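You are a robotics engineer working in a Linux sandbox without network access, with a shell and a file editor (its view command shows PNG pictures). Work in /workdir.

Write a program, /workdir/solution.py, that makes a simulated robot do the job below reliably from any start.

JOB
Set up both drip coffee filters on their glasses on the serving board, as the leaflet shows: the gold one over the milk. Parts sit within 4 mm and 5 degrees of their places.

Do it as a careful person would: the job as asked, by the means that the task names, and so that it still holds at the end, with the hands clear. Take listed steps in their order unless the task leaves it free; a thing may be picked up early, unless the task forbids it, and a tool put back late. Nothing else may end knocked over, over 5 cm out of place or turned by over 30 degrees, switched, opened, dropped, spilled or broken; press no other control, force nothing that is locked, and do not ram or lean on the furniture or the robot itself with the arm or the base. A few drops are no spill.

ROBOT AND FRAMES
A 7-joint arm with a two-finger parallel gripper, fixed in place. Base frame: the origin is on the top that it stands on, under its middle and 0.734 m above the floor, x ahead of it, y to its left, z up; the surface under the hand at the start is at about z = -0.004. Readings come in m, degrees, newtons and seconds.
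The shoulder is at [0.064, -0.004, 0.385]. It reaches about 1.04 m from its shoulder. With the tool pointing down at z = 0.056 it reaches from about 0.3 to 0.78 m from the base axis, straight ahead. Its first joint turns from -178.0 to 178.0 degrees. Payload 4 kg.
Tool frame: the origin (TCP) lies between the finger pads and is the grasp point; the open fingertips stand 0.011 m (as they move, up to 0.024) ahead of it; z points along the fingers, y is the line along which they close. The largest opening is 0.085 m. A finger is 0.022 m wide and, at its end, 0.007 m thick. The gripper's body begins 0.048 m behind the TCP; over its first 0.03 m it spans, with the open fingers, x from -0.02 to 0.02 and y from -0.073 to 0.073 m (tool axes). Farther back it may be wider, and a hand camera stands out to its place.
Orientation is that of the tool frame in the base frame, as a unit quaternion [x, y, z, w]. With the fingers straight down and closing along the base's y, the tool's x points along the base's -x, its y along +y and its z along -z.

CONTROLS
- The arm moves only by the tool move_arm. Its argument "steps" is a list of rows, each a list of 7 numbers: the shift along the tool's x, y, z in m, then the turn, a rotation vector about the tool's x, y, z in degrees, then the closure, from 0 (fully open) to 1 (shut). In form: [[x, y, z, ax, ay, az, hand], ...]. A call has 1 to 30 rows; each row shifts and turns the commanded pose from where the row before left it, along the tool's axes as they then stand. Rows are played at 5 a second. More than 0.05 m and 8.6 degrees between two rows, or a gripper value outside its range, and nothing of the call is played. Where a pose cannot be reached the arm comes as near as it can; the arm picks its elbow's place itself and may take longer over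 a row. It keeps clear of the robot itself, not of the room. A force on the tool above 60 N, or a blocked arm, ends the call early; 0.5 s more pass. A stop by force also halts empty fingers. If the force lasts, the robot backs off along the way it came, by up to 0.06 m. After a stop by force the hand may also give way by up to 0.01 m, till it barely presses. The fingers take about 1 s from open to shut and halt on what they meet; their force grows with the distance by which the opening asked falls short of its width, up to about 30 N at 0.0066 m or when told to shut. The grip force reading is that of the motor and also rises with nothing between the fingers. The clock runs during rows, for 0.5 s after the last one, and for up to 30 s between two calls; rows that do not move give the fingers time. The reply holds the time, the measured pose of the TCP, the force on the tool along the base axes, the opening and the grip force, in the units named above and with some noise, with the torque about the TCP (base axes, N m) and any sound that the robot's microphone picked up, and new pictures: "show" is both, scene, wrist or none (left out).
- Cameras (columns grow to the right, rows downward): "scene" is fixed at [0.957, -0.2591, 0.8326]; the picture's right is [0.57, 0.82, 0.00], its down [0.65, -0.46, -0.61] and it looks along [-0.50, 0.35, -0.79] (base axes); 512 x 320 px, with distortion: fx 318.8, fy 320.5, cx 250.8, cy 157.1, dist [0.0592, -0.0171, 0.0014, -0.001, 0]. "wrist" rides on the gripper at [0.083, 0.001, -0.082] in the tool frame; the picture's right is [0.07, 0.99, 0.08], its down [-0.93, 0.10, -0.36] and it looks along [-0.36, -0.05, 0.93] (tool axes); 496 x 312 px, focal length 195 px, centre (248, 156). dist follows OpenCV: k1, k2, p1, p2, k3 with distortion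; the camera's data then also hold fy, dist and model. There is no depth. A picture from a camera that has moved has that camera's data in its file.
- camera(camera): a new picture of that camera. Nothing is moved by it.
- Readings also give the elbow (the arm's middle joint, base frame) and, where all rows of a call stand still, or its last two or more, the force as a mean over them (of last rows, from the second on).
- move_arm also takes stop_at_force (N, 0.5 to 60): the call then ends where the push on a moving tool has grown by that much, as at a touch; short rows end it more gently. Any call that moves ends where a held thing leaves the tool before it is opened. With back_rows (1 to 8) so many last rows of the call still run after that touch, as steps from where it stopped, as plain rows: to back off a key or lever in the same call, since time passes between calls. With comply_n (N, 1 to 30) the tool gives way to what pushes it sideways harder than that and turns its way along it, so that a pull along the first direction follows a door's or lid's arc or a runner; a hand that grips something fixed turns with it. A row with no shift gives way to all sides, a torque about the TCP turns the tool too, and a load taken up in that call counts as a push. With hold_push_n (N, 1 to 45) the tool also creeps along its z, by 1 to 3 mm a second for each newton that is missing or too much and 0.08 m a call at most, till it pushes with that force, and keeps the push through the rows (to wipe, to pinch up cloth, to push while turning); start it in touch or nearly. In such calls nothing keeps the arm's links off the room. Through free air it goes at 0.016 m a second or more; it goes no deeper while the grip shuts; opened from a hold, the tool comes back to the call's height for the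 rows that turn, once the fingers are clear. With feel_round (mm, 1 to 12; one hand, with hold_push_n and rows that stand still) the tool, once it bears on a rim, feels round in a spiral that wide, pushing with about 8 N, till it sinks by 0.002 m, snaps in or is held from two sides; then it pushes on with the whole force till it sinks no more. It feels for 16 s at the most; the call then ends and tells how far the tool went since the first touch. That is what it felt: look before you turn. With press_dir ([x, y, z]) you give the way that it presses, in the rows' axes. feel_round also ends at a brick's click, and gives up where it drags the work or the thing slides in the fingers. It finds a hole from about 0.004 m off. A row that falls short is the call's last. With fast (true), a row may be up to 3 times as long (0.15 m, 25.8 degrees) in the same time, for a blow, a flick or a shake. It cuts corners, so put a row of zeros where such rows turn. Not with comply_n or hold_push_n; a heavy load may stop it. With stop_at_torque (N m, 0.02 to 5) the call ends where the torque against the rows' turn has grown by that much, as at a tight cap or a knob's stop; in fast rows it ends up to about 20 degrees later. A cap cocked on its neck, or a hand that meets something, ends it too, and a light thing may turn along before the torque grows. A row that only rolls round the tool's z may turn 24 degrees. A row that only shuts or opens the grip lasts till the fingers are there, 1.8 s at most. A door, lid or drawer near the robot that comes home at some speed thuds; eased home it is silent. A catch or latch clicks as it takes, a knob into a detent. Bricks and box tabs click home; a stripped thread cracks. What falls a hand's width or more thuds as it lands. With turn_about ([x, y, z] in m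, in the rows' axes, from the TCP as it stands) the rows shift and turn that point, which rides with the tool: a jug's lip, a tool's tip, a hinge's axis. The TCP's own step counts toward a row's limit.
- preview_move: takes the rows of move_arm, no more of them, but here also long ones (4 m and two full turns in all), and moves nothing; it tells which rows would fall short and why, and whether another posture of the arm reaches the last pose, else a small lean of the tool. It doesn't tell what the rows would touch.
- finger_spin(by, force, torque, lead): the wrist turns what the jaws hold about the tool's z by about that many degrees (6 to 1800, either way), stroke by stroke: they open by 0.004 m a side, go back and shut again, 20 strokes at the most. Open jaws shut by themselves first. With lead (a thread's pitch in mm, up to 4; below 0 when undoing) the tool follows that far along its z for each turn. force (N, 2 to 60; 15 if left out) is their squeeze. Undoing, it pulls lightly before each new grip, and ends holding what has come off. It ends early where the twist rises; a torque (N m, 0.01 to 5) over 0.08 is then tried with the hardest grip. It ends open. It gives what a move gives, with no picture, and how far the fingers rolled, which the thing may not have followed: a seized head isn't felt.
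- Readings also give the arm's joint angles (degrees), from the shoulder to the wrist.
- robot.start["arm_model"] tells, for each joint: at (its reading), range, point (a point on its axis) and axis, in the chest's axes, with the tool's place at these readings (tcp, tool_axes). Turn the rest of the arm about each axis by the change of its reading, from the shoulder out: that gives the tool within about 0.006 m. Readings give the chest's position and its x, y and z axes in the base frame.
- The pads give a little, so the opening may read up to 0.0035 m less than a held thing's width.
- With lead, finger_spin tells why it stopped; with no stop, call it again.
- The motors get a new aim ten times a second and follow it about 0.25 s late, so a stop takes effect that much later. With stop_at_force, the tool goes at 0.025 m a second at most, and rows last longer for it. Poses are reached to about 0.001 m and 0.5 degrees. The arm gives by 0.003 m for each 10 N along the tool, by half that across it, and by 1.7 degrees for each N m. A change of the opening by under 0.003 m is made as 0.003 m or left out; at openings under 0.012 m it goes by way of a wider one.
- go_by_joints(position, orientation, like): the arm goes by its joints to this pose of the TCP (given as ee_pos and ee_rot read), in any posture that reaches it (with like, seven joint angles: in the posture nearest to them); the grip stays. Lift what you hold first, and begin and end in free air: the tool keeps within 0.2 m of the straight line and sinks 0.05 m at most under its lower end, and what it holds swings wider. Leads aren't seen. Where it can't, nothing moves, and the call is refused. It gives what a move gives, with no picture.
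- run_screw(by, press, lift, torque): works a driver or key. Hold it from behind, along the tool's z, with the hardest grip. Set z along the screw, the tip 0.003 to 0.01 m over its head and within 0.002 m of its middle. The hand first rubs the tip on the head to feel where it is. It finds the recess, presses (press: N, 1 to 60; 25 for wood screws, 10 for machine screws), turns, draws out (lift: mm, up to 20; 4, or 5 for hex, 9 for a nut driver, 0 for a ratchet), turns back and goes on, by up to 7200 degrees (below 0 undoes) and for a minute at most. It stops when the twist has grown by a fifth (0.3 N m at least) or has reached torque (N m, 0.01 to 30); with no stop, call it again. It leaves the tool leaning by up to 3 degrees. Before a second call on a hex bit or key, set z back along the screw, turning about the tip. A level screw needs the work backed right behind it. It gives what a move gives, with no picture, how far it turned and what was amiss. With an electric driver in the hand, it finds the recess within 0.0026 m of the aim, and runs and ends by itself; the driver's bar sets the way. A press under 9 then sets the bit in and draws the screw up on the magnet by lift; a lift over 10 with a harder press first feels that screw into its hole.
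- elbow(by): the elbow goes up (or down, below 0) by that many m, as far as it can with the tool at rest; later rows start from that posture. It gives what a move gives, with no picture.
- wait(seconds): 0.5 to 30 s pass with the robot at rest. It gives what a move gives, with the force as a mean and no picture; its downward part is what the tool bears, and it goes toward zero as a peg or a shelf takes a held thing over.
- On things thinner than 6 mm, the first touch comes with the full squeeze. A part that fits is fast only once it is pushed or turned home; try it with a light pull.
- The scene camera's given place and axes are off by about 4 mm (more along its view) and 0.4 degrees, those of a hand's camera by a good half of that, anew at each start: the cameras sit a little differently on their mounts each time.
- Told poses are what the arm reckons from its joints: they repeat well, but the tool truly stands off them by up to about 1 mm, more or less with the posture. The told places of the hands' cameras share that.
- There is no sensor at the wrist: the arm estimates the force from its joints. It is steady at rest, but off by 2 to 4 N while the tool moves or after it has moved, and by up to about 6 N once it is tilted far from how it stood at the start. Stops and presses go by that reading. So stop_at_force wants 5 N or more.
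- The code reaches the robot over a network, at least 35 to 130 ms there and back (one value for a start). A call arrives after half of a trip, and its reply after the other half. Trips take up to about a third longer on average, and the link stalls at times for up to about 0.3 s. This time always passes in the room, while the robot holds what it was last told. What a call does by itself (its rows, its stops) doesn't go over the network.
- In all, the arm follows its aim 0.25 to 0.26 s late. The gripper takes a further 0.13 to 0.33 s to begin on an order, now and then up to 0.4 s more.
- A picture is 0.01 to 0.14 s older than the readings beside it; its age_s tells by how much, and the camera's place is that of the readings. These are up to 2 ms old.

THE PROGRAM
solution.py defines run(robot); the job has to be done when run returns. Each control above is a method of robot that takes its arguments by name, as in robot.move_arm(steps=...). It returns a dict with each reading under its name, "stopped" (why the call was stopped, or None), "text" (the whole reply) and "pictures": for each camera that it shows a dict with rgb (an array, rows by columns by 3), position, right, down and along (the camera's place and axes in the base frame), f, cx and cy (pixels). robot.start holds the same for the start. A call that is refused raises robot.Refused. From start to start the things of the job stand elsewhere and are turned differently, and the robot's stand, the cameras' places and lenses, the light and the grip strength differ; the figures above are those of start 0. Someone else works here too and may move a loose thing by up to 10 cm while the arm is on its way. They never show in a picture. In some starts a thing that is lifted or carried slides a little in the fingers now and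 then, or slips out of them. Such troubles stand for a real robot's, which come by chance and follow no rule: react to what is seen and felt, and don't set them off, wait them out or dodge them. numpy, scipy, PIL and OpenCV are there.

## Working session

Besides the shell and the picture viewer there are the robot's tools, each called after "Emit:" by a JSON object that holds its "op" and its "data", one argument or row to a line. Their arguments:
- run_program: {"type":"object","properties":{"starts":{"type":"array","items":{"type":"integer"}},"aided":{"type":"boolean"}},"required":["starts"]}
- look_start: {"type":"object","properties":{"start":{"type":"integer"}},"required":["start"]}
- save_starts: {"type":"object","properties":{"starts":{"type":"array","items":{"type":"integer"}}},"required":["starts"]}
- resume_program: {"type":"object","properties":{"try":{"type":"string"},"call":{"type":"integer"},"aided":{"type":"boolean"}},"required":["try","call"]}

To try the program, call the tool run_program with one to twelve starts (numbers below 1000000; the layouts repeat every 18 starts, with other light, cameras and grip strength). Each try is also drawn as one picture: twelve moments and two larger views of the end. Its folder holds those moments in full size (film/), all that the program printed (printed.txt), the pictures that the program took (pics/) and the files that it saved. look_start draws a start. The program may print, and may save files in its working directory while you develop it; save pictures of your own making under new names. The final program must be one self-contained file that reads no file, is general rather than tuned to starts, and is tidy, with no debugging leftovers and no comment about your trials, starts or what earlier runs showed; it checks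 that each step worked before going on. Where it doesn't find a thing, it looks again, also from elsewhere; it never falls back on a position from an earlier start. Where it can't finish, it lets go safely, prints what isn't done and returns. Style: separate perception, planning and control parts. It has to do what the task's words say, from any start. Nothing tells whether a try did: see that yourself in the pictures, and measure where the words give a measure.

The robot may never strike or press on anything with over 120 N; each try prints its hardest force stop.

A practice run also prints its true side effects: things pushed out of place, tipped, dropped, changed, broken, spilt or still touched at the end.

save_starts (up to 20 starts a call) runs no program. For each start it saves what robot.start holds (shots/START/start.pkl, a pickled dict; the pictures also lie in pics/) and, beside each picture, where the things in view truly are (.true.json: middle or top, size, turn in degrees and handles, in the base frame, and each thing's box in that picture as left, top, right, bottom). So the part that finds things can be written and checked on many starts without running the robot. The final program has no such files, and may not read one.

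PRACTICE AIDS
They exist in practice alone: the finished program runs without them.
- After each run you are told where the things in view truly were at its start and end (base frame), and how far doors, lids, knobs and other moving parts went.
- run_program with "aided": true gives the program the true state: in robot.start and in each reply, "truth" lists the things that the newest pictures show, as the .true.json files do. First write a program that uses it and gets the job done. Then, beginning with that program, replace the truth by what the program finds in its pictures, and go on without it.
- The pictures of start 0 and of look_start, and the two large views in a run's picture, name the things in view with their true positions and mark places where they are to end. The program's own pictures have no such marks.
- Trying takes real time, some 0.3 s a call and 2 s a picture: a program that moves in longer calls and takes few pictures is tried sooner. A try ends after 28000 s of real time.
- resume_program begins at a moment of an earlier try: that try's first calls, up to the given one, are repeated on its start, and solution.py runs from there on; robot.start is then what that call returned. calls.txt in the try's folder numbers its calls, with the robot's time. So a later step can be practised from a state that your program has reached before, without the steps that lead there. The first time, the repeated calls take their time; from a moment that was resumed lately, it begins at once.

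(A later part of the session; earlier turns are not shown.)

```bash
cd /workdir/dev; cat src/e_planning.py src/f_control.py
```

```text
# ======================================================================================
# Planning
# ======================================================================================

def pointing(yaw, lean=0.0, toward=0.0):
    """Tool axes with the camera's side toward yaw and the fingers down, leaning toward a bearing."""
    return turn(lean * np.cross(heading(toward), UP)) @ turn(yaw * UP) @ np.diag([1.0, -1.0, -1.0])


def yaw_of(pose):
    return bearing(swing(pose.axis, -UP) @ pose.R[:, 0])


class Kinematics:
    """What the arm can reach, and which way round the hand has to turn."""

    MAX_ROLL = 135 * DEG

    def __init__(self, start):
        model = start["arm_model"]
        joints = Frame(np.array(start["chest position"]), np.array(start["chest axes"]).T)(model["point"])
        upper, fore = norm(joints[3] - joints[1]), norm(joints[5] - joints[3])
        bends = np.radians(model["range"][3]) + [20 * DEG, -4 * DEG]
        self.shoulder, self.hand = at_height(joints[0], joints[1][2]), norm(tool_pose(start).p - joints[5])
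        self.far, self.near = np.sqrt(upper ** 2 + fore ** 2 + 2 * upper * fore * np.cos(bends))

    def wrist(self, pose):
        return pose.p - self.hand * pose.axis - self.shoulder

    def roll(self, pose):
        """The hand's turn away from the middle of the last joint's range."""
        return wrap(yaw_of(pose) - bearing(self.wrist(pose)))

    def shortfall(self, pose):
        """The level shift that would bring the pose within reach."""
        wrist = self.wrist(pose)
        out = norm(wrist[:2])
        least, most = (np.sqrt(max(limit ** 2 - wrist[2] ** 2, 0.22 ** 2)) for limit in (self.near, self.far))
        return heading(bearing(wrist)) * (np.clip(out, least, most) - out)

    def within_reach(self, pose):
        return pose.shifted(self.shortfall(pose))

    def reaches(self, *poses):
        return all(norm(self.shortfall(pose)) < 1e-6 and abs(self.roll(pose)) < self.MAX_ROLL for pose in poses)

    def line(self, start, goal):
        """Closely spaced poses on the straight way from start to goal."""
        spin = wrap(bearing(self.wrist(goal)) - bearing(self.wrist(start))) + self.roll(goal) - self.roll(start)
        lean = Rotation.from_matrix((turn(spin * UP) @ start.R).T @ goal.R).as_rotvec()
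        count = int(max(norm(goal.p - start.p) / 0.012, (abs(spin) + norm(lean)) / (8 * DEG))) + 2
        shares, (first, last) = np.linspace(0, 1, count), map(self.shortfall, (start, goal))
        poses = [Frame(start.p + t * (goal.p - start.p), turn(t * spin * UP) @ start.R @ turn(t * lean)) for t in shares]
        return [self.within_reach(pose).shifted((t - 1) * first - t * last) for pose, t in zip(poses, shares)]


def prism(centre, top, half=(0, 0), radius=0.0, yaw=0.0, bottom=-1.0):
    """An upright solid whose section is a rectangle widened by a radius."""
    return centre[0], centre[1], yaw, *half, radius, bottom, top


def part_prisms(part):
    return [prism(part.point(height), part.ring(radius, height)[:, 2].max(), radius=part.size(radius))
            for radius, height in part.shape.hull if height > 0]


def board_prism(board, top):
    return prism(board.frame.p, top, board.half, yaw=bearing(board.frame.R[:, 0]))


def leaflet_prisms(leaflet, count=12):
    """The leaning leaflet as a flight of steps."""
    back, rise = LEAFLET_LENGTH / count * np.sin(LEAFLET_LEAN), LEAFLET_LENGTH / count * np.cos(LEAFLET_LEAN)
    return [prism(leaflet([0, 0.1 + step * back, 0]), leaflet.p[2] + (step + 1) * rise,
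                  (LEAFLET_WIDTH / 2 + 0.03, 0.1), yaw=bearing(leaflet.R[:, 0])) for step in range(count)]


class Obstacles:
    """Prisms to keep clear of."""

    def __init__(self, prisms):
        self.prisms = np.array(prisms, np.float32).T

    def _gaps(self, points):
        """How far each point lies beside, above and below each prism."""
        x, y, yaw, half_x, half_y, radius, bottom, top = self.prisms
        px, py, pz = np.asarray(points, np.float32).T[..., None]
        u = abs((px - x) * np.cos(yaw) + (py - y) * np.sin(yaw)) - half_x
        v = abs((py - y) * np.cos(yaw) - (px - x) * np.sin(yaw)) - half_y
        return np.sqrt(u.clip(0) ** 2 + v.clip(0) ** 2) - radius, pz - top, bottom - pz

    def clearance(self, poses, body):
        """The body's least distance from them at these poses. Heights are surer, so they count more."""
        beside, above, below = self._gaps(np.vstack([pose(body) for pose in poses]))
        return np.maximum(beside, 2.5 * np.maximum(above, below)).min()

    def headroom(self, points, margin):
        """How far the points are above whatever lies under them or within a margin beside them."""
        beside, above, _ = self._gaps(points)
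        return above[beside < margin].min()


ROBOT_STAND = Obstacles([prism((0.018, 0.04), 0.1, (0.11, 0.17), bottom=0.07), prism((0, 0), 0.07, radius=0.12),
                         prism((0.06, 0), 0.44, radius=0.06), prism((-0.02, 0.14), 1.1, radius=0.04)])


def hand_points(opening, lens):
    """Points on the hand's surface, camera and wrist included, in the tool frame."""
    boxes = [(lens - [0.04, 0.018, 0.035], lens + [0.023, 0.018, 0.008]),
             ([0.03, -0.048, -0.175], [0.085, 0.048, -0.135]), ([-0.068, -0.02, -0.135], [-0.04, 0.02, -0.08])]
    blocks = np.array([*hand_blocks(opening)] + [grid(*zip(*box)).reshape(8, 3) for box in boxes])
    halfway = (blocks[:, :, None] + blocks[:, None]).reshape(-1, 3) / 2
    wrist = [0.047 * heading(angle) + z * UP for angle in np.arange(12) * 30 * DEG for z in (-0.1, -0.18, -0.27, -0.36)]
    return np.unique(np.vstack([halfway, wrist]).round(4), axis=0)


@dataclass(frozen=True)
class Grip:
    """How a shape is held. In mm: its width there, how far the fingers reach below its top, and how much
    wider the jaws stand to come and to go. In degrees: how far the hand may lean to take it and to fit it."""
    width: float
    depth: float
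    coming: float
    going: float
    taking_lean: float
    fitting_lean: float


GRIPS = {"glass": Grip(59.5, 25, 18, 14, 35, 28), "dish": Grip(3.8, 7, 9, 4, 0, 18),
         "chamber": Grip(54.5, 25, 18, 14, 35, 28), "press": Grip(11.5, 12, 16, 4, 70, 13),
         "lid": Grip(14.5, 11, 16, 12, 60, 28)}
DISH_WALL_RADIUS, DISH_WALL_LEAN = 41, 22 * DEG
FIRST_LIFT, HEADROOM, TRAVEL_HEIGHT, TOUCH_OPENING = 0.025, 0.025, 0.15, 0.012


def opening_for(part):
    grip = GRIPS[part.shape.name]
    return min(FULL_OPENING, part.size(grip.width) + grip.coming * MM)


def backed_off(tool, part, direction):
    """The tool drawn back in a direction until the fingers are well clear of the part."""
    return tool.shifted((part.size(GRIPS[part.shape.name].depth) + 0.022) / direction[2] ** 2 * direction)


def ways_to_hold(part):
    """All grasps of a part, each as (tool pose, how far the hand leans). A dish is pinched by its wall."""
    grip, axis = GRIPS[part.shape.name], part.pose.axis
    depth, tip = part.size(grip.depth), fingertip(part.size(grip.width))
    for angle in np.arange(0, 360, 10) * DEG:
        across = swing(UP, axis) @ heading(angle)
        if part.shape is DISH:
            fingers = -np.cos(DISH_WALL_LEAN) * axis - np.sin(DISH_WALL_LEAN) * across
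            spot = part.top + part.size(DISH_WALL_RADIUS) * across + (depth - tip) * fingers
            for side in (np.cross(axis, across), np.cross(across, axis)):
                yield Frame(spot, np.column_stack([side, np.cross(fingers, side), fingers])), 0.0
        else:
            for lean in spread(grip.taking_lean, 5) * DEG:
                fingers = turn(across * lean) @ -axis
                spot = part.top + ((depth - FINGER_WIDTH / 2 * abs(np.sin(lean))) / np.cos(lean) - tip) * fingers
                yield Frame(spot, np.column_stack([np.cross(across, fingers), across, fingers])), abs(lean)


def as_held(part, tool):
    """The part in the tool's frame, once the shutting jaws have centred it."""
    held = part.moved(tool.inverse() @ part.pose)
    if part.shape is DISH:
        return held.moved(held.pose.shifted(-held.pose.p * [1, 0, 0]))
    pose = held.pose.turned(swing(held.pose.axis, unit(held.pose.axis * [1, 0, 1])), held.top)
    return held.moved(pose.shifted(-pose.p * [0, 1, 0]))


def lean_in_hand(held):
    """How far a part, given in the tool's frame, is swung about the line along which the jaws close."""
    return abs(np.arctan2(held.pose.axis[0], -held.pose.axis[2]))


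def carried_to(tool, part, place):
    """The tool pose, turned as little as possible, that gives the held part the foot and axis of a place."""
    return tool.turned(swing(part.pose.axis, place.axis), part.pose.p).shifted(place.p - part.pose.p)


def cheapest_first(options):
    return [option for cost, option in sorted(options, key=lambda entry: entry[0]) if np.isfinite(cost)]


class Planner:
    """Chooses poses and ways among the things of a scene. Each choice is a list of options, the best first;
    an option is the tool pose to travel to, followed by those that the hand has to reach from there."""

    def __init__(self, scene, kinematics, lens):
        self.scene, self.kinematics, self.lens = scene, kinematics, lens

    def obstacles(self, apart_from=()):
        scene = self.scene
        table, work_top, serving_top = scene.floors
        fixed = [prism((0, 0), table, radius=3), board_prism(scene.work_board, work_top),
                 board_prism(scene.serving_board, serving_top), *leaflet_prisms(scene.leaflet)]
        return Obstacles(fixed + [solid for part in scene.parts.values() if part not in apart_from
                                  for solid in part_prisms(part)])

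    def crowding(self, poses, hand, obstacles, wanted):
        """The cost of having less than the wanted room around the hand; infinite if it wouldn't fit."""
        gap = min(obstacles.clearance(poses, hand), ROBOT_STAND.clearance(poses, hand) - 0.006)
        return 150 * max(0, wanted - gap) if gap > 0.0015 else np.inf

    def vantages(self, target, distance, yaw):
        """Poses that point the open hand at a target from about that distance and yaw."""
        hand, obstacles, options = hand_points(FULL_OPENING, self.lens), self.obstacles(), []
        for spin, lean in grid(spread(90, 15), spread(40, 5)).reshape(-1, 2) * DEG:
            axes = pointing(yaw + spin, lean, bearing(target - self.kinematics.shoulder))
            pose = Frame(target - distance * axes[:, 2], axes)
            if self.kinematics.reaches(pose):
                rise = max(0, HEADROOM - obstacles.headroom(pose(hand), 0.02))
                pose = self.kinematics.within_reach(pose.shifted(rise * UP))
                if ROBOT_STAND.clearance([pose], hand) > 0.03:
                    options.append((3 * abs(lean) + abs(spin) + 10 * rise, [pose]))
        return cheapest_first(options)

    def grasps(self, part):
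        """Ways to take a part: the tool over it, at it, and with it lifted."""
        hand, options = hand_points(opening_for(part), self.lens), []
        obstacles = self.obstacles(apart_from=[part, self.scene.chamber_around(part)])
        for grasp, lean in ways_to_hold(part):
            slant, over = angle_between(grasp.axis, -UP), backed_off(grasp, part, -grasp.axis)
            if slant < 48 * DEG and self.kinematics.reaches(over, grasp):
                lifted = self.kinematics.within_reach(grasp.shifted(FIRST_LIFT * UP))
                poses = [over, grasp, lifted if ROBOT_STAND.clearance([lifted], hand) > 0.03 else over]
                cost = 4 * lean + slant + 0.3 * self.kinematics.roll(grasp) ** 2
                options.append((cost + self.crowding(poses, hand, obstacles, 0.015), poses))
        return cheapest_first(options)

    def placings(self, tool, part, place, entry):
        """Ways to bring a held part down into a place that is `entry` deep: the tool over it and at it."""
        hand, options = hand_points(opening_for(part), self.lens), []
        obstacles = self.obstacles(apart_from=self.scene.stack_at(place.p))
        for spin in np.arange(-180, 180, 10) * DEG:
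            goal = carried_to(tool.turned(turn(spin * part.pose.axis), part.pose.p), part, place)
            poses = [goal.shifted((entry + HEADROOM) * UP), goal]
            if self.kinematics.reaches(*poses):
                cost = 0.3 * abs(spin) + 0.3 * self.kinematics.roll(goal) ** 2
                options.append((cost + self.crowding(poses, hand, obstacles, 0.025), poses))
        return cheapest_first(options)

    def free_spot(self, radius, near):
        """A spot on the work board with room for something of that radius, and handy to reach."""
        scene = self.scene
        spots = scene.spots(0).reshape(-1, 3)
        room = np.min([scene.room(spots) - 0.015, scene.serving_board.outside(spots), -scene.work_board.outside(spots)], 0)
        stretch = abs(norm((spots - self.kinematics.shoulder)[:, :2], axis=1) - 0.48)
        return spots[np.argmin(30 * (radius + 0.012 - room).clip(0) + 5 * (stretch - 0.15).clip(0)
                               + norm(spots - near, axis=1))]

    def touches(self, spot):
        """Ways to touch a spot with the fingertips: the tool a little over it and a little past it."""
        hand, obstacles, options = hand_points(TOUCH_OPENING, self.lens), self.obstacles(), []
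        for roll in spread(90, 15) * DEG:
            axes = pointing(bearing(spot - self.kinematics.shoulder) + roll)
            poses = [Frame(spot + (fingertip(TOUCH_OPENING) + height) * UP, axes) for height in (0.016, -0.005)]
            options.append((0.3 * abs(roll) + self.crowding(poses[:1], hand, obstacles, 0.035), poses))
        return cheapest_first(options)

    def resting_place(self, tool, part):
        """A free place for a held part, as near upright as the hand can bring it."""
        spot = self.free_spot(part.radius + 0.02, part.pose.p)
        places = [Frame(spot + part.radius * np.sin(tilt) * UP, turn([tilt, 0, 0])) for tilt in np.radians([0, 12, 24])]
        return next((place for place in places if self.placings(tool, part, place, 0)), places[0])

    def routes(self, start, goal, opening, held=None):
        """Paths from start to goal. The empty hand goes high; a held part goes low over the board, and
        rather around things than over them."""
        body, obstacles, line = hand_points(opening, self.lens), self.obstacles(), self.kinematics.line(start, goal)
        lowest, foot = max(TRAVEL_HEIGHT, start.p[2], goal.p[2]), np.zeros(3)
        if held is not None:
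            body, lowest, foot = np.vstack([body, held.hull]), 0, held.pose.p
        bow, options = np.sin(np.linspace(0, np.pi, len(line)))[:, None] * np.cross(UP, goal.p - start.p), []
        for bend in spread(0.45, 0.15) if held else [0]:
            path = self._over([pose.shifted(bend * aside) for pose, aside in zip(line, bow)], body, obstacles, lowest)
            feet = np.array([pose(foot) for pose in path])
            risk = 0.02 + feet[:, 2] - self.scene.level + 2 * self.scene.work_board.outside(feet).clip(0)
            if ROBOT_STAND.clearance(path, body) > 0.002:
                options.append((norm(np.diff(feet, axis=0), axis=1) @ risk[1:], path))
        return cheapest_first(options)

    def _over(self, poses, body, obstacles, lowest):
        """The poses at heights that clear the obstacles, rising once and sinking once."""
        margins = 0.015 + 0.01 * np.sin(np.linspace(0, np.pi, len(poses)))
        inside = [self.kinematics.within_reach(pose) for pose in poses]
        heights = np.array([max(lowest, pose.p[2] + HEADROOM - obstacles.headroom(pose(body), margin))
                            for pose, margin in zip(inside, margins)])
        heights[[0, -1]] = np.maximum(heights[[0, -1]], [poses[0].p[2], poses[-1].p[2]])
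        apart = abs(np.arange(len(poses))[:, None] - np.arange(len(poses)))
        heights = (heights - 0.03 * (apart - 1).clip(0)).max(1)
        heights = np.minimum(np.maximum.accumulate(heights), np.maximum.accumulate(heights[::-1])[::-1])
        raised = [self.kinematics.within_reach(Frame(at_height(pose.p, z), pose.R)) for pose, z in zip(inside, heights)]
        return [poses[0], *raised, poses[-1]]


# ======================================================================================
# Control
# ======================================================================================

class Trouble(Exception):
    """A step didn't work."""


class Dropped(Trouble):
    """The held part left the fingers."""


class Blocked(Trouble):
    """The hand met something or couldn't get there."""


ROWS_A_SECOND, ROWS_A_CALL, TURN_A_ROW = 5, 30, 7 * DEG


def paced(path, speed):
    """Poses one row apart along a path, slower at its bends and ends."""
    points, turns = np.array([pose.p for pose in path]), Rotation.from_matrix([pose.R for pose in path])
    steps = np.c_[np.diff(points, axis=0) * ROWS_A_SECOND / speed, (turns[1:] * turns[:-1].inv()).as_rotvec() / TURN_A_ROW]
    lengths = norm(steps, axis=1) + 1e-6
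    bends = norm(np.diff(steps / lengths[:, None], axis=0, prepend=0, append=0), axis=1)
    along = np.r_[0, lengths.cumsum()]
    clock = np.r_[0, np.c_[bends, np.r_[lengths, 0]].ravel()[:-1].cumsum()]
    rows = np.interp(np.arange(1, clock[-1] + 2), clock, along.repeat(2))
    rows = ndimage.uniform_filter1d(rows, 3, mode="nearest").clip(0, along[-1])
    return [Frame(np.array([np.interp(row, along, values) for values in points.T]), axes)
            for row, axes in zip(rows, Slerp(along, turns)(rows).as_matrix())]


class Arm:
    """Moves the tool through poses in the base frame, works the jaws and takes pictures."""

    def __init__(self, robot):
        self.robot, self.reply, self.opening = robot, robot.start, FULL_OPENING
        self.kinematics, self.mount = Kinematics(robot.start), Mount()
        self.lens = self.pose.inverse()(robot.start["pictures"]["wrist"]["position"])

    @property
    def pose(self):
        return tool_pose(self.reply)

    @property
    def width(self):
        return self.reply["gripper_width"]

    def _call(self, control, **arguments):
        try:
            return getattr(self.robot, control)(**arguments)
        except self.robot.Refused as refusal:
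            raise Blocked(f"{control} was refused: {refusal}") from refusal

    def _act(self, control, **arguments):
        self.reply = self._call(control, **arguments)
        stopped = self.reply["stopped"]
        if stopped and "left the tool" in stopped:
            raise Dropped("it slipped out of the fingers")
        if stopped or "out of reach" in self.reply["text"]:
            raise Blocked(stopped or "out of reach")

    def _rows(self, poses):
        closure = np.clip(1 - self.opening / FULL_OPENING, 0, 1)
        steps = [start.inverse() @ goal for start, goal in zip([self.pose, *poses], poses)]
        return [np.r_[step.p, Rotation.from_matrix(step.R).as_rotvec(degrees=True), closure].tolist() for step in steps]

    def _play(self, poses, show="none", **options):
        for first in range(0, len(poses), ROWS_A_CALL):
            self._act("move_arm", steps=self._rows(poses[first:first + ROWS_A_CALL]), show=show, **options)

    def can_follow(self, path, then):
        """Whether the arm can go along a path and then through a few more poses."""
        thinned = path[::1 + len(path) // (ROWS_A_CALL - len(then))]
        return "would fall short" not in self._call("preview_move", steps=self._rows(thinned + then))

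    def follow(self, path, speed, **options):
        self._play(paced(path, speed), **options)

    def move(self, goal, speed=0.1, **options):
        self.follow(self.kinematics.line(self.pose, goal), speed, **options)

    def rise(self, height, speed=0.1):
        self.move(self.kinematics.within_reach(self.pose.shifted(height * UP)), speed)

    def feel(self, goal, speed, force):
        """Goes toward a pose until it touches something; tells whether it got there untouched."""
        try:
            self.move(goal, speed, stop_at_force=force)
        except Blocked:
            return False
        return True

    def jaws(self, opening):
        if opening != self.opening:
            self.opening = opening
            self._play([self.pose] * 2)

    def look(self):
        self._play([self.pose], show="wrist")
        return View(self.reply, self.mount)

    def raise_elbow(self, if_aside=0.0):
        """Brings the elbow back up if it has swung farther than that to one side."""
        side = np.cross(UP, heading(bearing(self.kinematics.wrist(self.pose))))
        if abs((self.reply["elbow"] - self.kinematics.shoulder) @ side) > if_aside:
            self.reply = self._call("elbow", by=0.4)
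```

```bash
cd /workdir/dev; cat src/g_job.py; cat rec.py build.sh common.py
```

```text
# ======================================================================================
# The job
# ======================================================================================

OVERVIEW_HEIGHT, SURVEY_DISTANCE = 0.38, 0.21
TRAVEL_SPEED, CARRY_SPEED = 0.22, 0.14
TRIES = 6


class Job:
    """Finds the work place, then puts the parts in their places one by one and checks each."""

    def __init__(self, robot):
        self.arm, self.room_camera = Arm(robot), robot.start["pictures"]["scene"]
        self.scene = self.planner = None
        self.held_key = self.held = None
        self.surveys, self.sought = 0, set()

    # ---------------------------------------------------------------- moving and looking

    def travel(self, options, opening):
        """Goes to the first of the planner's options that the arm can follow through, and returns it."""
        arm = self.arm
        arm.jaws(min(opening, arm.opening))
        for goal, *then in options[:8] + options[8:100:4]:
            for path in self.planner.routes(arm.pose, goal, arm.width, self.held)[:1]:
                if arm.can_follow(path, [goal, *then]):
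                    arm.follow(path, CARRY_SPEED if self.held else TRAVEL_SPEED)
                    arm.jaws(opening)
                    return goal, *then
        raise Blocked("there is no way for the hand")

    def look_at(self, target, distance, yaw):
        self.travel(self.planner.vantages(target, distance, yaw), FULL_OPENING)
        self.arm.raise_elbow(if_aside=0.12)
        return self.arm.look()

    def look_around(self, target, distance, rolls):
        """Views of a target with the hand rolled by these angles (degrees), the nearest first."""
        kinematics = self.arm.kinematics
        outward, side = bearing(target - kinematics.shoulder), np.copysign(DEG, kinematics.roll(self.arm.pose))
        return [self.look_at(target, distance, outward + side * roll) for roll in rolls]

    def find_work_place(self):
        """Looks for the boards and the leaflet from high up, first where the room's camera points."""
        arm, shoulder, views = self.arm, self.arm.kinematics.shoulder, []
        eye, along = np.array(self.room_camera["position"]), np.array(self.room_camera["along"])
        ahead = bearing(eye - along * eye[2] / along[2] - shoulder)

        def look_along(yaw):
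            for reach, lean in ((0.36, 0), (0.66, 15 * DEG)):
                spot = at_height(shoulder + reach * heading(yaw), OVERVIEW_HEIGHT)
                arm.move(Frame(spot, pointing(yaw, lean, yaw)), TRAVEL_SPEED)
                views.append(arm.look())
            return find_work_board(views, shoulder + 0.45 * heading(yaw))

        arm.rise(OVERVIEW_HEIGHT - arm.pose.p[2], TRAVEL_SPEED)
        for yaw in ahead + np.radians([0, 35, -35, -70, 70]):
            board = look_along(yaw)
            if board is not None and abs(wrap(bearing(board.frame.p - shoulder) - yaw)) > 15 * DEG:
                board = look_along(bearing(board.frame.p - shoulder))
            if board is not None:
                serving_board, leaflet = find_serving_board(views, board), find_leaflet(views, board)
                if serving_board is not None and leaflet is not None:
                    self.scene = Scene(board, serving_board, leaflet)
                    self.planner = Planner(self.scene, arm.kinematics, arm.lens)
                    return
        raise Trouble("the boards and the leaflet were not found")

    def survey(self):
        """Views of the whole work board from two sides; each survey takes them from other places."""
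        board = self.scene.work_board.frame
        outward = board.R[:, 0] * np.sign(board.R[:, 0] @ (board.p - self.arm.kinematics.shoulder))
        front = -self.scene.leaflet.R[:, 1]
        shift, spin = ((0, 0), (0.03, 20 * DEG), (0.09, -25 * DEG))[self.surveys % 3]
        stops = [(x, outward) for x in (0.24, 0.1, -0.04, -0.18)] + [(x, front) for x in (-0.2, 0, 0.2)]
        self.surveys += 1
        return [self.look_at(board.p + x * outward + shift * front, SURVEY_DISTANCE, bearing(side) + spin)
                for x, side in stops]

    def feel_level(self):
        """The work board's height, from light touches until two agree."""
        arm, heights = self.arm, []
        spot = self.planner.free_spot(0.05, self.scene.serving_board.frame.p)
        self.travel(self.planner.touches(spot), TOUCH_OPENING)
        for _ in range(5):
            if arm.feel(arm.pose.shifted(-0.03 * UP), 0.005, 6):
                break
            heights.append(arm.pose.p[2] - fingertip(TOUCH_OPENING))
            arm.rise(0.005)
            if len(heights) > 1 and abs(heights[-1] - heights[-2]) < MM:
                return np.mean(heights[-2:])
        raise Trouble("the work board could not be felt")

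    def take_stock(self):
        self.find_work_place()
        scene = self.scene
        views = self.survey() + self.look_around(scene.serving_board.frame.p, 0.115, (110, 0, -110))
        scene.gauge(views)
        scene.search(views)
        scene.calibrate(views, self.feel_level())

    def look_again(self):
        """Surveys the board anew, and takes a close look at what was missing."""
        scene, views = self.scene, self.survey()
        scene.review(views)
        missing = scene.missing()
        scene.search(views)
        for key in missing:
            if key in scene.parts:
                self.inspect(key)
        self.sought = set(scene.missing())

    def inspect(self, key):
        """Measures a part closely from two sides."""
        views = self.look_around(self.scene.parts[key].top, 0.055, (50, -50))
        self.scene.measure(key, views)
        self.scene.review(views)

    # ---------------------------------------------------------------- handling

    @property
    def carried(self):
        """The held part in the base frame."""
        return self.held.moved(self.arm.pose @ self.held.pose)

    def close_in(self, key):
        """Brings the open hand over a part, makes sure that it is still there, and returns the tool poses
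        at it and with it lifted."""
        scene = self.scene
        for _ in range(4):
            part, known = scene.parts[key], set(scene.parts)
            _, grasp, lifted = self.travel(self.planner.grasps(part), opening_for(part))
            view = self.arm.look()
            scene.measure(key, [view])
            scene.review([view])
            if known != set(scene.parts):
                raise Trouble("something is no longer where it was")
            seen = scene.parts[key]
            if norm(seen.top - part.top) < 3 * MM and angle_between(seen.pose.axis, part.pose.axis) < 4 * DEG:
                return grasp.shifted(seen.top - part.top), lifted.shifted(seen.top - part.top)
        raise Trouble("its pose is unclear")

    def take(self, key):
        arm, (grasp, lifted) = self.arm, self.close_in(key)
        part, over = self.scene.parts[key], arm.pose
        arm.move(grasp.shifted((0.004 - norm(over.p - grasp.p)) * grasp.axis))
        if not arm.feel(grasp, 0.025, 8) and norm(arm.pose.p - grasp.p) > 3 * MM:
            arm.move(over)
            raise Blocked("the fingers met something on the way down")
        arm.jaws(0)
        if abs(arm.width - part.size(GRIPS[key[1]].width)) > 3 * MM:
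            arm.jaws(opening_for(part))
            arm.move(over)
            raise Trouble("the jaws didn't shut on it")
        self.held_key, self.held = key, as_held(self.scene.parts.pop(key), arm.pose)
        arm.move(lifted, 0.06)
        self.check_hold()

    def check_hold(self):
        """Measures how the held part sits in the fingers, and returns the view."""
        view = self.arm.look()
        part = measure_held(self.carried, view)
        if self.arm.width < 0.4 * part.size(GRIPS[part.shape.name].width):
            raise Dropped("it is no longer in the fingers")
        self.held = part.moved(view.tool.inverse() @ part.pose)
        return view

    def put(self, place, entry):
        """Sets the held part down by touch in a place that is `entry` deep, and lets go."""
        arm, scene = self.arm, self.scene

        def over_place(height):
            return carried_to(arm.pose, self.carried, place.shifted(height * UP))

        for slack in np.array([2.5, 3.5, 6]) * MM:
            self.travel(self.planner.placings(arm.pose, self.carried, place, entry), 0)
            stack = scene.stack_at(place.p, 4 * MM)
            scene.review([self.check_hold().without([self.carried])])
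            if len(scene.stack_at(place.p, 4 * MM)) != len(stack):
                raise Trouble("what it goes on is no longer where it was")
            arm.feel(over_place(entry + 6 * MM), 0.025, 8)
            self.check_hold()
            arm.move(over_place(entry + 4 * MM), 0.05)
            if arm.feel(over_place(-0.5 * MM), 0.012, 6) or self.carried.pose.p[2] < place.p[2] + slack:
                return self.let_go()
        raise Trouble("it doesn't go down into its place")

    def let_go(self):
        arm, key, part = self.arm, self.held_key, self.carried
        self.scene.parts[key], self.held = part, None
        arm.jaws(arm.width + GRIPS[key[1]].going * MM)
        arm.move(backed_off(arm.pose, part, -arm.pose.axis if part.shape is DISH else UP), 0.05)
        self.inspect(key)

    def put_in_place(self):
        """Aims between the middles of the part below and of the seat, so that small offsets don't add up."""
        scene, key = self.scene, self.held_key
        foot, seat = scene.place_of(key), scene.parts[key[0], "seat"].pose.p
        self.put(Frame(at_height((foot + seat) / 2, foot[2])), scene.parts[base_of(key)].top[2] - foot[2])

    def set_aside(self):
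        self.put(self.planner.resting_place(self.arm.pose, self.carried), 0)

    # ---------------------------------------------------------------- the whole

    def advance(self, key):
        """Does the next thing that brings this part into its place."""
        scene = self.scene
        if not self.sought.issuperset(scene.missing()):
            return self.look_again()
        if key not in scene.parts or scene.place_of(key) is None:
            raise Trouble("it or its place was not found")
        first = scene.cover_of(scene.parts[key]) or scene.cover_of(scene.parts[base_of(key)]) or key
        self.take(first)
        if first == key and lean_in_hand(self.held) < GRIPS[key[1]].fitting_lean * DEG:
            self.put_in_place()
        else:
            self.set_aside()
        if not scene.undone():
            scene.review(self.look_around(scene.serving_board.frame.p, 0.3, [0]))

    def free_hand(self):
        """Gets the hand empty and up out of the work."""
        self.arm.rise(0.01 if self.held else 0.05, 0.05)
        self.arm.raise_elbow()
        if self.held:
            self.set_aside()

    def attempt(self, step, *arguments):
        """Runs a step and tells whether it went without trouble."""
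        try:
            step(*arguments)
        except Trouble as trouble:
            print(f"{step.__name__}{arguments or ''}: {trouble}")
            if isinstance(trouble, Dropped):
                self.held = None
            return False
        return True

    def run(self):
        """Does as much as it can, and returns the keys of the parts that aren't in place."""
        if not any(self.attempt(self.take_stock) for _ in range(2)):
            self.attempt(self.free_hand)
            return [key for key in KEYS if key[1] in RESTS_ON]
        scene, tries = self.scene, Counter()
        while scene.undone() and tries[scene.undone()[0]] < TRIES:
            key = scene.undone()[0]
            tries[key] += 1
            if self.held or not self.attempt(self.advance, key):
                if self.attempt(self.free_hand) or not self.held:
                    self.attempt(self.look_again)
        if self.held:
            self.attempt(self.arm.feel, self.arm.pose.shifted(-0.3 * UP), 0.02, 6)
        if self.held:
            self.attempt(self.let_go)
        self.attempt(self.arm.rise, max(0.01, 0.32 - self.arm.pose.p[2]))
        return scene.undone()


def run(robot):
    undone = Job(robot).run()
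    if undone:
        print("Not done. Not in place:", ", ".join(" ".join(key) for key in undone))
    else:
        print("Both filters are set up on their glasses.")


# ---- dev recorder ----
import pickle as _pickle, time as _time, traceback as _tb, sys as _sys, builtins as _b
def _tag():
    f=_sys._getframe(2); n=[]; key=None
    while f:
        if isinstance(f.f_locals.get('self'),Job) and f.f_code.co_name not in('run','attempt','<genexpr>','look_around','look_at'):
            n.append(f.f_code.co_name); key=key or f.f_locals.get('key')
        f=f.f_back
    return '/'.join(n[::-1])+(' '+' '.join(key) if key else '')
def _snap():
    j=_job[0]
    if j is None or j.scene is None: return None
    d=lambda p:(p.pose.p,p.pose.R,p.scale); S=j.scene
    return dict(parts={k:d(p) for k,p in S.parts.items()},held=j.held and (j.held_key,d(j.held)),mount=j.arm.mount.error.copy(),scale=S.scale,level=S.level,
                boards=[(b.frame.p,b.frame.R,b.half) for b in(S.work_board,S.serving_board)],leaflet=(S.leaflet.p,S.leaflet.R))
class _Rec:
    def __init__(s,robot):
        s._r=robot; s.start=robot.start; s.Refused=robot.Refused; s.log=[('start',{},robot.start)]
    def __getattr__(s,name):
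        def call(**kw):
            try: r=getattr(s._r,name)(**kw)
            except s.Refused as e:
                s.log.append((name,kw,{'refused':str(e),'tag':_tag()})); raise
            r['tag']=_tag(); r['snap']=_snap(); s.log.append((name,kw,r)); return r
        return call
_run=run; _out=[]; _job=[None]; _init=Job.__init__
def _init2(self,robot): _init(self,robot); _job[0]=self
Job.__init__=_init2
_measure=Scene.measure
def _measure2(self,key,views):
    old=self.parts[key]; _measure(self,key,views); new=self.parts.get(key); who=_sys._getframe(1).f_code.co_name
    if new is None: print('  LOST',*key,who,round(support(old,self.views_of(old,views)),2))
    elif who=='review' or who=='search' or (who=='inspect' and not self.in_place(key)) or norm(new.top-old.top)>.003: print('  meas',*key,who,(new.middle-old.middle)*1000,'tilt',round(old.tilt/DEG,1),round(new.tilt/DEG,1),round(support(new,self.views_of(new,views)),2))
Scene.measure=_measure2
def print(*a):
    _out.append(f'[{len(_rec.log)-1}] '+' '.join(str(x) for x in a))
def run(robot):
    global _rec
    _rec=_Rec(robot); np.set_printoptions(suppress=True,linewidth=200,precision=1); t=_time.process_time()
    try: _run(_rec)
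    except Exception: print('CRASH',_tb.format_exc())
    finally:
        print('cpu',round(_time.process_time()-t))
        _pickle.dump(_rec.log,open('log.pkl','wb')); open('out.txt','w').write('\n'.join(_out)+'\n'); _b.print('\n'.join(_out)[-1500:])
cd /workdir/dev; if [ "$1" = final ]; then cat src/[a-y]_*.py > ../solution.py; else cat src/[a-y]_*.py rec.py $1 > ../solution.py; fi; python -c "import ast;ast.parse(open('../solution.py').read())"; wc -l ../solution.py
import os
os.environ.setdefault('OMP_NUM_THREADS','1');os.environ.setdefault('OPENBLAS_NUM_THREADS','1')
import glob,time,pickle,sys
from viz import sheet
for _f in sorted(glob.glob('/workdir/dev/src/[a-y]_*.py')): exec(compile(open(_f).read(),_f,'exec'))
cv2.setNumThreads(1)
np.set_printoptions(suppress=True,linewidth=200,precision=3)
SH={'glass':GLASS,'dish':DISH,'chamber':CHAMBER,'press':PRESS,'lid':LID}
def draw(part,view,n=300,half=None,pts=True):
    half=half or max(part.radius*1.5,part.size(part.shape.hull[-1][1])*.8)
    u=np.array(view.project(part.middle)); r=half*view.f/max(view.camera.inverse()(part.middle)[2],.02); s=n/(2*r)
    M=np.array([[s,0,n/2-s*u[0]],[0,s,n/2-s*u[1]]])
    im=cv2.warpAffine(view.rgb,M,(n,n),flags=cv2.INTER_CUBIC).clip(0,255).astype('u1')
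    P,_,f=outline(part.shape,part.scale,part.pose.p[None],part.pose.axis,view,0.8)
    a,b=view.pixels(P); k=f&(sample(view.free,a,b)>.99)
    if pts:
      for x,y in zip(a[k],b[k]): cv2.circle(im,(int((x*s+M[0,2])*16),int((y*s+M[1,2])*16)),12,(255,0,0),-1,cv2.LINE_AA,4)
    return im
def true_part(t,s):
    sh=SH[t['name'].split()[-1]]
    return Part(sh,Frame(np.array(t['centre'])-UP*sh.hull[-1][1]*MM*s/2),s)
def runpath(s): return sorted(glob.glob(f'/workdir/runs/00[678]_start{s}'))[-1]
def load(s): return pickle.load(open((runpath(s) if isinstance(s,int) else '/workdir/runs/'+s)+'/log.pkl','rb'))
def true_scale(L):
    return np.mean([t['size'][0] for _,_,r in L for t in r.get('truth',[]) if t['name']=='serving board'][:1])/0.2288
def first_truth(L,upto=14):
    T={}
    for _,_,r in L[:upto]:
        for t in r.get('truth',[]): T.setdefault(t['name'],t)
    for _,_,r in L:
        for t in r.get('truth',[]): T.setdefault(t['name'],t)
    return T
def mount_of(s):
    m=Mount(); m.error=pickle.load(open('/workdir/dev/mounts.pkl','rb'))[s].copy(); return m
def nameof(key): return (('milk' if key[0]==GOLD else 'plain')+' glass') if key[1]=='glass' else key[0]+' filter '+key[1]
def keyof(n): return (GOLD if n[:4] in('gold','milk') else SILVER,n.split()[-1])
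def scene_of(d):
    S=Scene(*[Board(Frame(p,R),h) for p,R,h in d['boards']],Frame(*d['leaflet'])); S.scale,S.level=d['scale'],d['level']
    S.parts={k:Part(shape_of(k),Frame(p,R),s) for k,(p,R,s) in d['parts'].items()}; m=Mount(); m.error=d['mount'].copy(); return S,m
def runs(*pats): return sorted(d.split('/')[-1] for a in pats for d in glob.glob('/workdir/runs/'+a+'*') if os.path.exists(d+'/log.pkl'))
def pics(L,f): return [(i,r) for i,(n,k,r) in enumerate(L) if i and 'wrist' in r.get('pictures',{}) and f(r.get('tag') or '')]
OLD=[runpath(s).split('/')[-1] for s in range(18)]
def calibrated(d,L):
    "scene and mount of a run, with the height error taken out"
    if d in OLD: S,m=scene_of(pickle.load(open(f"/tmp/snap{d.split('start')[1]}.pkl",'rb')))
    else: S,m=scene_of(next(r['snap'] for _,_,r in L if (r.get('tag') or '').startswith('advance')))
    T=first_truth(L,36); dz=np.median([T[nameof(k)]['centre'][2]-p.middle[2] for k,p in S.parts.items() if k[1]!='seat'])
    if abs(dz)>.003:
        m.error[:3]+=dz*UP@View(L[0][2],m).told.R; S.level+=dz; S.parts={k:p.moved(p.pose.shifted(dz*UP)) for k,p in S.parts.items()}
    return S,m,T
def survey_views(d,L,m): return [View(r,m) for i,r in pics(L,lambda t:t in(('survey','seats') if d in OLD else('take_stock/survey','take_stock')))]
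def par(f,items):
    import multiprocessing as mp
    with mp.get_context('fork').Pool(2) as p: return p.map(f,items,1)
```

```bash
cd /workdir/dev; cat tplan.py mkA.py mkB.py scores.py ev.py show.py mock.py ed.py; ls /tmp/*.pkl; ls ../runs
```

```text
# planner on the logged surveys: detection, then all picks and placings without a robot
from common import *
np.set_printoptions(precision=1)
for s in map(int,sys.argv[1:]):
    L=load(s); m=Mount(); T=first_truth(L); sc=true_scale(L); t=time.time()
    O,V,C=([View(r,m) for _,_,r in L if r.get('tag')==g and 'wrist' in r['pictures']] for g in('over','survey','seats'))
    B=find_work_board(O+V,np.array(T['serving board']['centre'])); S=Scene(B,find_serving_board(O,B),find_leaflet(O,B))
    S.gauge(V+C); S.search(V+C); m1=S.missing()
    S.calibrate(V+C,[r['ee_pos'][2] for _,_,r in L if r.get('tag')=='touch' and r['stopped']][0]-fingertip(.012)-.0093*sc)
    print(s,'missing',m1,S.missing(),'maxerr',round(max(norm(p.middle-T[nameof(k)]['centre'])*1000 for k,p in S.parts.items() if k[1]!='seat'),1),round(time.time()-t)); t=time.time()
    pickle.dump(dict(parts={k:(p.pose.p,p.pose.R,p.scale) for k,p in S.parts.items()},held=None,mount=m.error,scale=S.scale,level=S.level,boards=[(b.frame.p,b.frame.R,b.half) for b in(S.work_board,S.serving_board)],leaflet=(S.leaflet.p,S.leaflet.R)),open(f'/tmp/snap{s}.pkl','wb'))
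from common import *
def one(d):
    L=load(d); S,m,T=calibrated(d,L); V=survey_views(d,L,m); S.parts={k:p for k,p in S.parts.items() if k[1]=='seat'}; spots=S.spots(.1); out=[]
    for sh in (CHAMBER, DISH, LID, MILK_GLASS, PRESS, GLASS):
        keys=[k for k in KEYS if shape_of(k) is sh]
        for g in candidates(sh,S.scale,V,spots,(S.room(spots)>.012)&(S.serving_board.outside(spots)>0),S.level+np.array([-.0115,-.0057,0]),10):
            p=measure(g,S.views_of(g,V),S.floors_at(g.middle)); k=min(keys,key=lambda k:norm(p.middle-T[nameof(k)]['centre']))
            out.append((k,g.pose.p,p.pose.p,p.pose.R,norm(p.middle-T[nameof(k)]['centre'])))
        for k in keys: S.parts[k]=replace(true_part(T[nameof(k)],S.scale),shape=sh)
    return d,out
R=par(one,OLD+runs('012')); pickle.dump(R,open('/tmp/A.pkl','wb'))
for d,out in R:
    for k in KEYS[2:]:
        e=min([o[4] for o in out if o[0]==k],default=1)
        if e>.003: print(d,k,round(e*1000))
# single-view evidence for parts that are there, and for places they are not at
from common import *
def truth_scene(S,T):
    for nm,t in T.items():
        if nm.split()[-1] in SH: S.parts[keyof(nm)]=replace(true_part(t,S.scale),shape=shape_of(keyof(nm)))
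def one(d):
    L=load(d); S,m,T0=calibrated(d,L); T=dict(T0); res=[]; rng=np.random.default_rng(0); seats={k:p for k,p in S.parts.items() if k[1]=='seat'}; n=0
    for i,(_,_,r) in enumerate(L):
        for t in r.get('truth',[]): T[t['name']]=t
        tag=r.get('tag') or ''
        if 'wrist' not in r.get('pictures',{}) or not(tag.split(' ')[0] in('hover','check') or 'close_in' in tag or 'inspect' in tag): continue
        if norm(np.subtract(T['serving board']['centre'],T0['serving board']['centre']))>.002: break
        n+=1
        if n%2 and d in OLD or n>24: continue
        v=View(r,m); truth_scene(S,T)
        for key,p in list(S.parts.items()):
            cover=[o for o in S.stack_at(p.pose.p) if o.top[2]>p.top[2]]
            if cover or (p.shape is not SEAT and T[nameof(key)]['tilt']): continue
            name=key[1]+('M' if p.shape is MILK_GLASS else '')
            for label,q in((1,p),(0,p.moved(p.pose.shifted(rng.uniform(.025,.08)*heading(rng.uniform(0,7)))))):
                if v.distance(q)>.8*SIGHT: continue
                S.parts[key]=q; w=S.views_of(q,[v]); S.parts[key]=p; sh=share_in_view(q,w[0])
                if sh>.6 and (label or min(norm((o.middle-q.middle)[:2]) for o in S.parts.values() if o is not p)>.05):
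                    f,=fit([q],w,RESTING,reaches=NARROWING[4:]); g=f if label else measure(q,w,[q.pose.p[2]])
                    res.append((d,i,name,label,agreement(q,w),support(q,w),support(f,w),support(g,w),norm(f.middle-q.middle)*1000,v.distance(q),sh))
    return res
if __name__=='__main__':
  R=sum(par(one,OLD+runs('011','012')),[]); pickle.dump(R,open('/tmp/B.pkl','wb')); np.set_printoptions(precision=2)
  for name in sorted({r[2] for r in R}):
    P,N=(np.array([r[4:9] for r in R if r[2]==name and r[3]==l]) for l in(1,0))
    print(name,len(P),len(N),'P min',P.min(0)[:3],'2%',np.percentile(P,2,0)[:3],'50%',np.median(P,0)[:3],'shift99',np.percentile(P[:,4],[90,99,100]),'N 98%',np.percentile(N,98,0)[:4],'max',N.max(0)[:4])
from common import *
def variants(part,view):
    "sums over the seen outline of several agreement measures, the count seen, and the count facing"
    points,(nx,ny),facing=outline(part.shape,part.scale,part.pose.p[None],part.pose.axis,view,1.0)
    u,v=view.pixels(points); e=sample(view.edges,u,v); seen=(e[...,2]>.99)&facing
    c=e[...,0]*(nx*nx-ny*ny)+e[...,1]*2*nx*ny; sat=np.hypot(e[...,0],e[...,1])+1e-6
    ori=(c/sat).clip(0)**6
    u,v,nx,ny=u[0],v[0],nx[0],ny[0]; st=np.arange(-3,3.1,.5)
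    us,vs=u[:,None]+nx[:,None]*st,v[:,None]+ny[:,None]*st
    tone=sum(sample(view.tone,us-k*ny[:,None],vs+k*nx[:,None]) for k in(-1.2,0,1.2))/3
    sl=norm(tone[:,2:]-tone[:,:-2],axis=2)  # index 5 = centre
    inner=sl[:,4:7].max(1); peak=inner>=np.maximum(sl[:,3],sl[:,7]); cl=inner**2/(inner**2+(2.5*view.grain)**2); cl2=inner**2/(inner**2+(1.5*view.grain)**2)
    inner2=sl[:,3:8].max(1); prom=(inner2-np.maximum(sl[:,1:4].min(1),sl[:,7:10].min(1))).clip(0); pc=prom**2/(prom**2+(1.0*view.grain)**2)
    f=[c[0],sat[0]*ori[0],cl*peak,cl*peak*ori[0],cl2*peak*ori[0],ori[0]*peak,pc*ori[0],pc*(c/sat)[0]]
    return np.array([(x*seen[0]).sum() for x in f]+[seen.sum(),facing.sum()])
NAMES='now sharp peak peak*ori peak2*ori flat prom*ori prom*cos'.split()
def total(X,prior):
    if len(X)==0: return np.zeros(len(NAMES))
    return X[:,:-2].sum(0)/(X[:,-2].sum()+prior*X[:,-1].max()+1e-6)
# end state of aided runs against the truth
from common import *
np.set_printoptions(precision=1)
for d in sorted(sum((glob.glob('/workdir/runs/'+a+'*') for a in sys.argv[1:]),[])):
    L=load(d.split('/')[-1]); T={}; o=[]
    for _,_,r in L:
        for t in r.get('truth',[]): T[t['name']]=t
    sc=true_scale(L); B=T['serving board']; sn=L[-1][2]['snap']; worst=0
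    for metal in(GOLD,SILVER):
        seat=min((np.array(B['centre'])+sg*.0555*sc*heading(B['yaw']*DEG) for sg in(-1,1)),key=lambda p:norm(p-sn['parts'][metal,'seat'][0]))
        c={n:np.array(T[nameof((metal,n))]['centre']) for n in SH}
        o.append(' '.join(f"{norm((c[n]-seat)[:2])*1000:.1f}"+(f"/{T[nameof((metal,n))]['tilt']}°" if T[nameof((metal,n))]['tilt'] else '') for n in SH)+f" dz{(c['press'][2]-c['chamber'][2])*1000/sc:.0f}")
    stops=[f"{i}:{r['tag'].split('/')[-1]}" for i,(n,k,r) in enumerate(L) if r.get('stopped') and 'feel_level' not in r['tag']]
    heard=[(i,r['heard']) for i,(n,k,r) in enumerate(L) if r.get('heard')]
    F=max((norm(r['ft_force']),i) for i,(n,k,r) in enumerate(L) if 'ft_force' in r)
    print(d.split('/')[-1],' | '.join(o),f"sc{100*(sn['scale']/sc-1):.1f} F{F[0]:.0f}@{F[1]} elb{sum(n=='elbow' for n,_,_ in L)} nopre{sum('would fall short' in r for _,_,r in L)}",*stops,*heard)
from common import *
# usage: show.py run a-b,c [run ...]
ims=[];lab=[]
A=sys.argv[1:]
for s,rg in zip(A[::2],A[1::2]):
  L=load(int(s) if s.isdigit() else s)
  for part in rg.split(','):
   a=[int(x) for x in part.split('-')]
   for i in range(a[0],min(a[-1]+1,len(L))):
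    n,k,r=L[i]
    if 'ee_pos' not in r: print(i,n,str(r.get('text',r))[:150]); continue
    P=tool_pose(r)
    print(i,r.get('tag'),len(k.get('steps',[])),(P.p*1000).round(1),'yaw',round(yaw_of(P)/DEG),'lean',round(angle_between(P.axis,-UP)/DEG),'w',r['gripper_width'],r['ft_force'],(r.get('stopped') or '')[:50],r.get('heard') or '')
    if 'wrist' in r['pictures']: ims.append(r['pictures']['wrist']['rgb']); lab.append(f"{i} {r.get('tag')}")
sheet(ims,3,labels=lab,scale=.8)
# the job's logic on a kinematic stand-in, without pictures
from common import *
np.set_printoptions(precision=1)
class FakeView:
    def __init__(s,reply,mount): s.tool=tool_pose(reply)
    def without(s,p): return s
import common; common.View=FakeView
common.measure_held=lambda p,v:p
Scene.measure=lambda s,k,v:s.parts.__setitem__(k,s.parts[k] if sys._getframe(1).f_code.co_name!='inspect' else s.parts[k].moved(Frame(at_height(s.parts[k].pose.p,s.place_of(k)[2] if norm(s.place_of(k)-s.parts[k].pose.p)<.02 else s.level))))
Scene.review=lambda s,v:None
Scene.search=lambda s,v:None
class Mock:
    class Refused(Exception): pass
    def __init__(s,start): s.start=start; s.P=tool_pose(start); s.t=0; s.n=0; s.pics=0; s.gap={}; s.out=[]
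    def preview_move(s,steps):
        assert len(steps)<=30; s.n+=1; return {}
    def move_arm(s,steps,show,**k):
        assert len(steps)<=30; path=[]; j=s.job
        for r in steps:
            assert norm(r[:3])<.05 and norm(r[3:6])<8.6,r
            s.P=s.P@Frame(np.array(r[:3]),turn(np.radians(r[3:6]))); path.append(s.P)
        s.t+=len(steps)/5+.6; s.n+=1; s.pics+=show!='none'; w=(1-steps[-1][6])*.085
        f=sys._getframe(1); names=[]; key=j.held_key
        while f:
            names.append(f.f_code.co_name)
            if f.f_code.co_name=='take': key=f.f_locals['key']
            f=f.f_back
        if w==0: w=GRIPS[key[1]].width*MM*j.scene.scale
        if 'travel' in names and 'follow' in names:
            body=hand_points(w,j.arm.lens)
            if j.held: body=np.vstack([body,j.held.hull])
            s.gap[s.n,key]=j.planner.obstacles().clearance(path,body)
        if 'take' in names and 'jaws' in names and 'travel' not in names:
            p=j.scene.parts[key]; le=lean_in_hand(as_held(p,s.P))/DEG; g=j.planner.obstacles([p]).clearance([s.P],hand_points(opening_for(p),j.arm.lens))
            if le>1 or g<.008: s.out.append(f'{key[0][0]}{key[1]} lean{le:.0f} gap{g*1000:.0f}')
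        return dict(ee_pos=s.P.p,ee_rot=Rotation.from_matrix(s.P.R).as_quat(),gripper_width=w,stopped=None,text='',elbow=j.arm.kinematics.shoulder)
for s in map(int,sys.argv[1:]):
    R=Mock(load(s)[0][2]); j=R.job=Job(R); t=time.time()
    def take_stock():
        j.scene,_=scene_of(pickle.load(open(f'/tmp/snap{s}.pkl','rb'))); j.planner=Planner(j.scene,j.arm.kinematics,j.arm.lens)
        j.survey(); j.look_around(j.scene.serving_board.frame.p,.115,(110,0,-110)); j.travel(j.planner.touches(j.planner.free_spot(0.05,j.scene.serving_board.frame.p)),TOUCH_OPENING)
    j.take_stock=take_stock
    print(s,j.run(),'t',round(R.t),'calls',R.n,'pics',R.pics,'mingap',[(k,round(v*1000)) for k,v in R.gap.items() if v<.008],R.out,'cpu',round(time.time()-t))
def sub(name,old,new,count=1):
    import glob
    p,=glob.glob(f'/workdir/dev/src/{name}_*.py'); s=open(p).read()
    assert s.count(old)>=1 and (count==0 or s.count(old)==count),(name,s.count(old),old[:60])
    open(p,'w').write(s.replace(old,new))
def cut(name,a,b,new):
    "replace from the start of a up to the start of b (None: the end)"
    import glob
    p,=glob.glob(f'/workdir/dev/src/{name}_*.py'); s=open(p).read()
    i=s.index(a); j=s.index(b,i+1) if b else len(s)
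    open(p,'w').write(s[:i]+new+s[j:])
/tmp/A.pkl
/tmp/A2.pkl
/tmp/B.pkl
/tmp/cal0.pkl
/tmp/cal1.pkl
/tmp/cal10.pkl
/tmp/cal11.pkl
/tmp/cal12.pkl
/tmp/cal13.pkl
/tmp/cal14.pkl
/tmp/cal15.pkl
/tmp/cal16.pkl
/tmp/cal17.pkl
/tmp/cal2.pkl
/tmp/cal3.pkl
/tmp/cal4.pkl
/tmp/cal5.pkl
/tmp/cal6.pkl
/tmp/cal7.pkl
/tmp/cal8.pkl
/tmp/cal9.pkl
/tmp/rev0.pkl
/tmp/rev1.pkl
/tmp/snap0.pkl
/tmp/snap1.pkl
/tmp/snap10.pkl
/tmp/snap11.pkl
/tmp/snap12.pkl
/tmp/snap13.pkl
/tmp/snap14.pkl
/tmp/snap15.pkl
/tmp/snap16.pkl
/tmp/snap17.pkl
/tmp/snap2.pkl
/tmp/snap3.pkl
/tmp/snap4.pkl
/tmp/snap5.pkl
/tmp/snap6.pkl
/tmp/snap7.pkl
/tmp/snap8.pkl
/tmp/snap9.pkl
002_start6
003_start0
004_start0
005_start6
006_start14
006_start6
007_start1
007_start2
007_start3
007_start4
007_start5
007_start7
007_start8
007_start9
008_start0
008_start10
008_start11
008_start12
008_start13
008_start15
008_start16
008_start17
009_start0
010_start0
010_start8
011_start0
011_start8
012_start1
012_start2
012_start21
012_start22
012_start23
012_start24
012_start25
012_start27
012_start28
012_start29
012_start31
```

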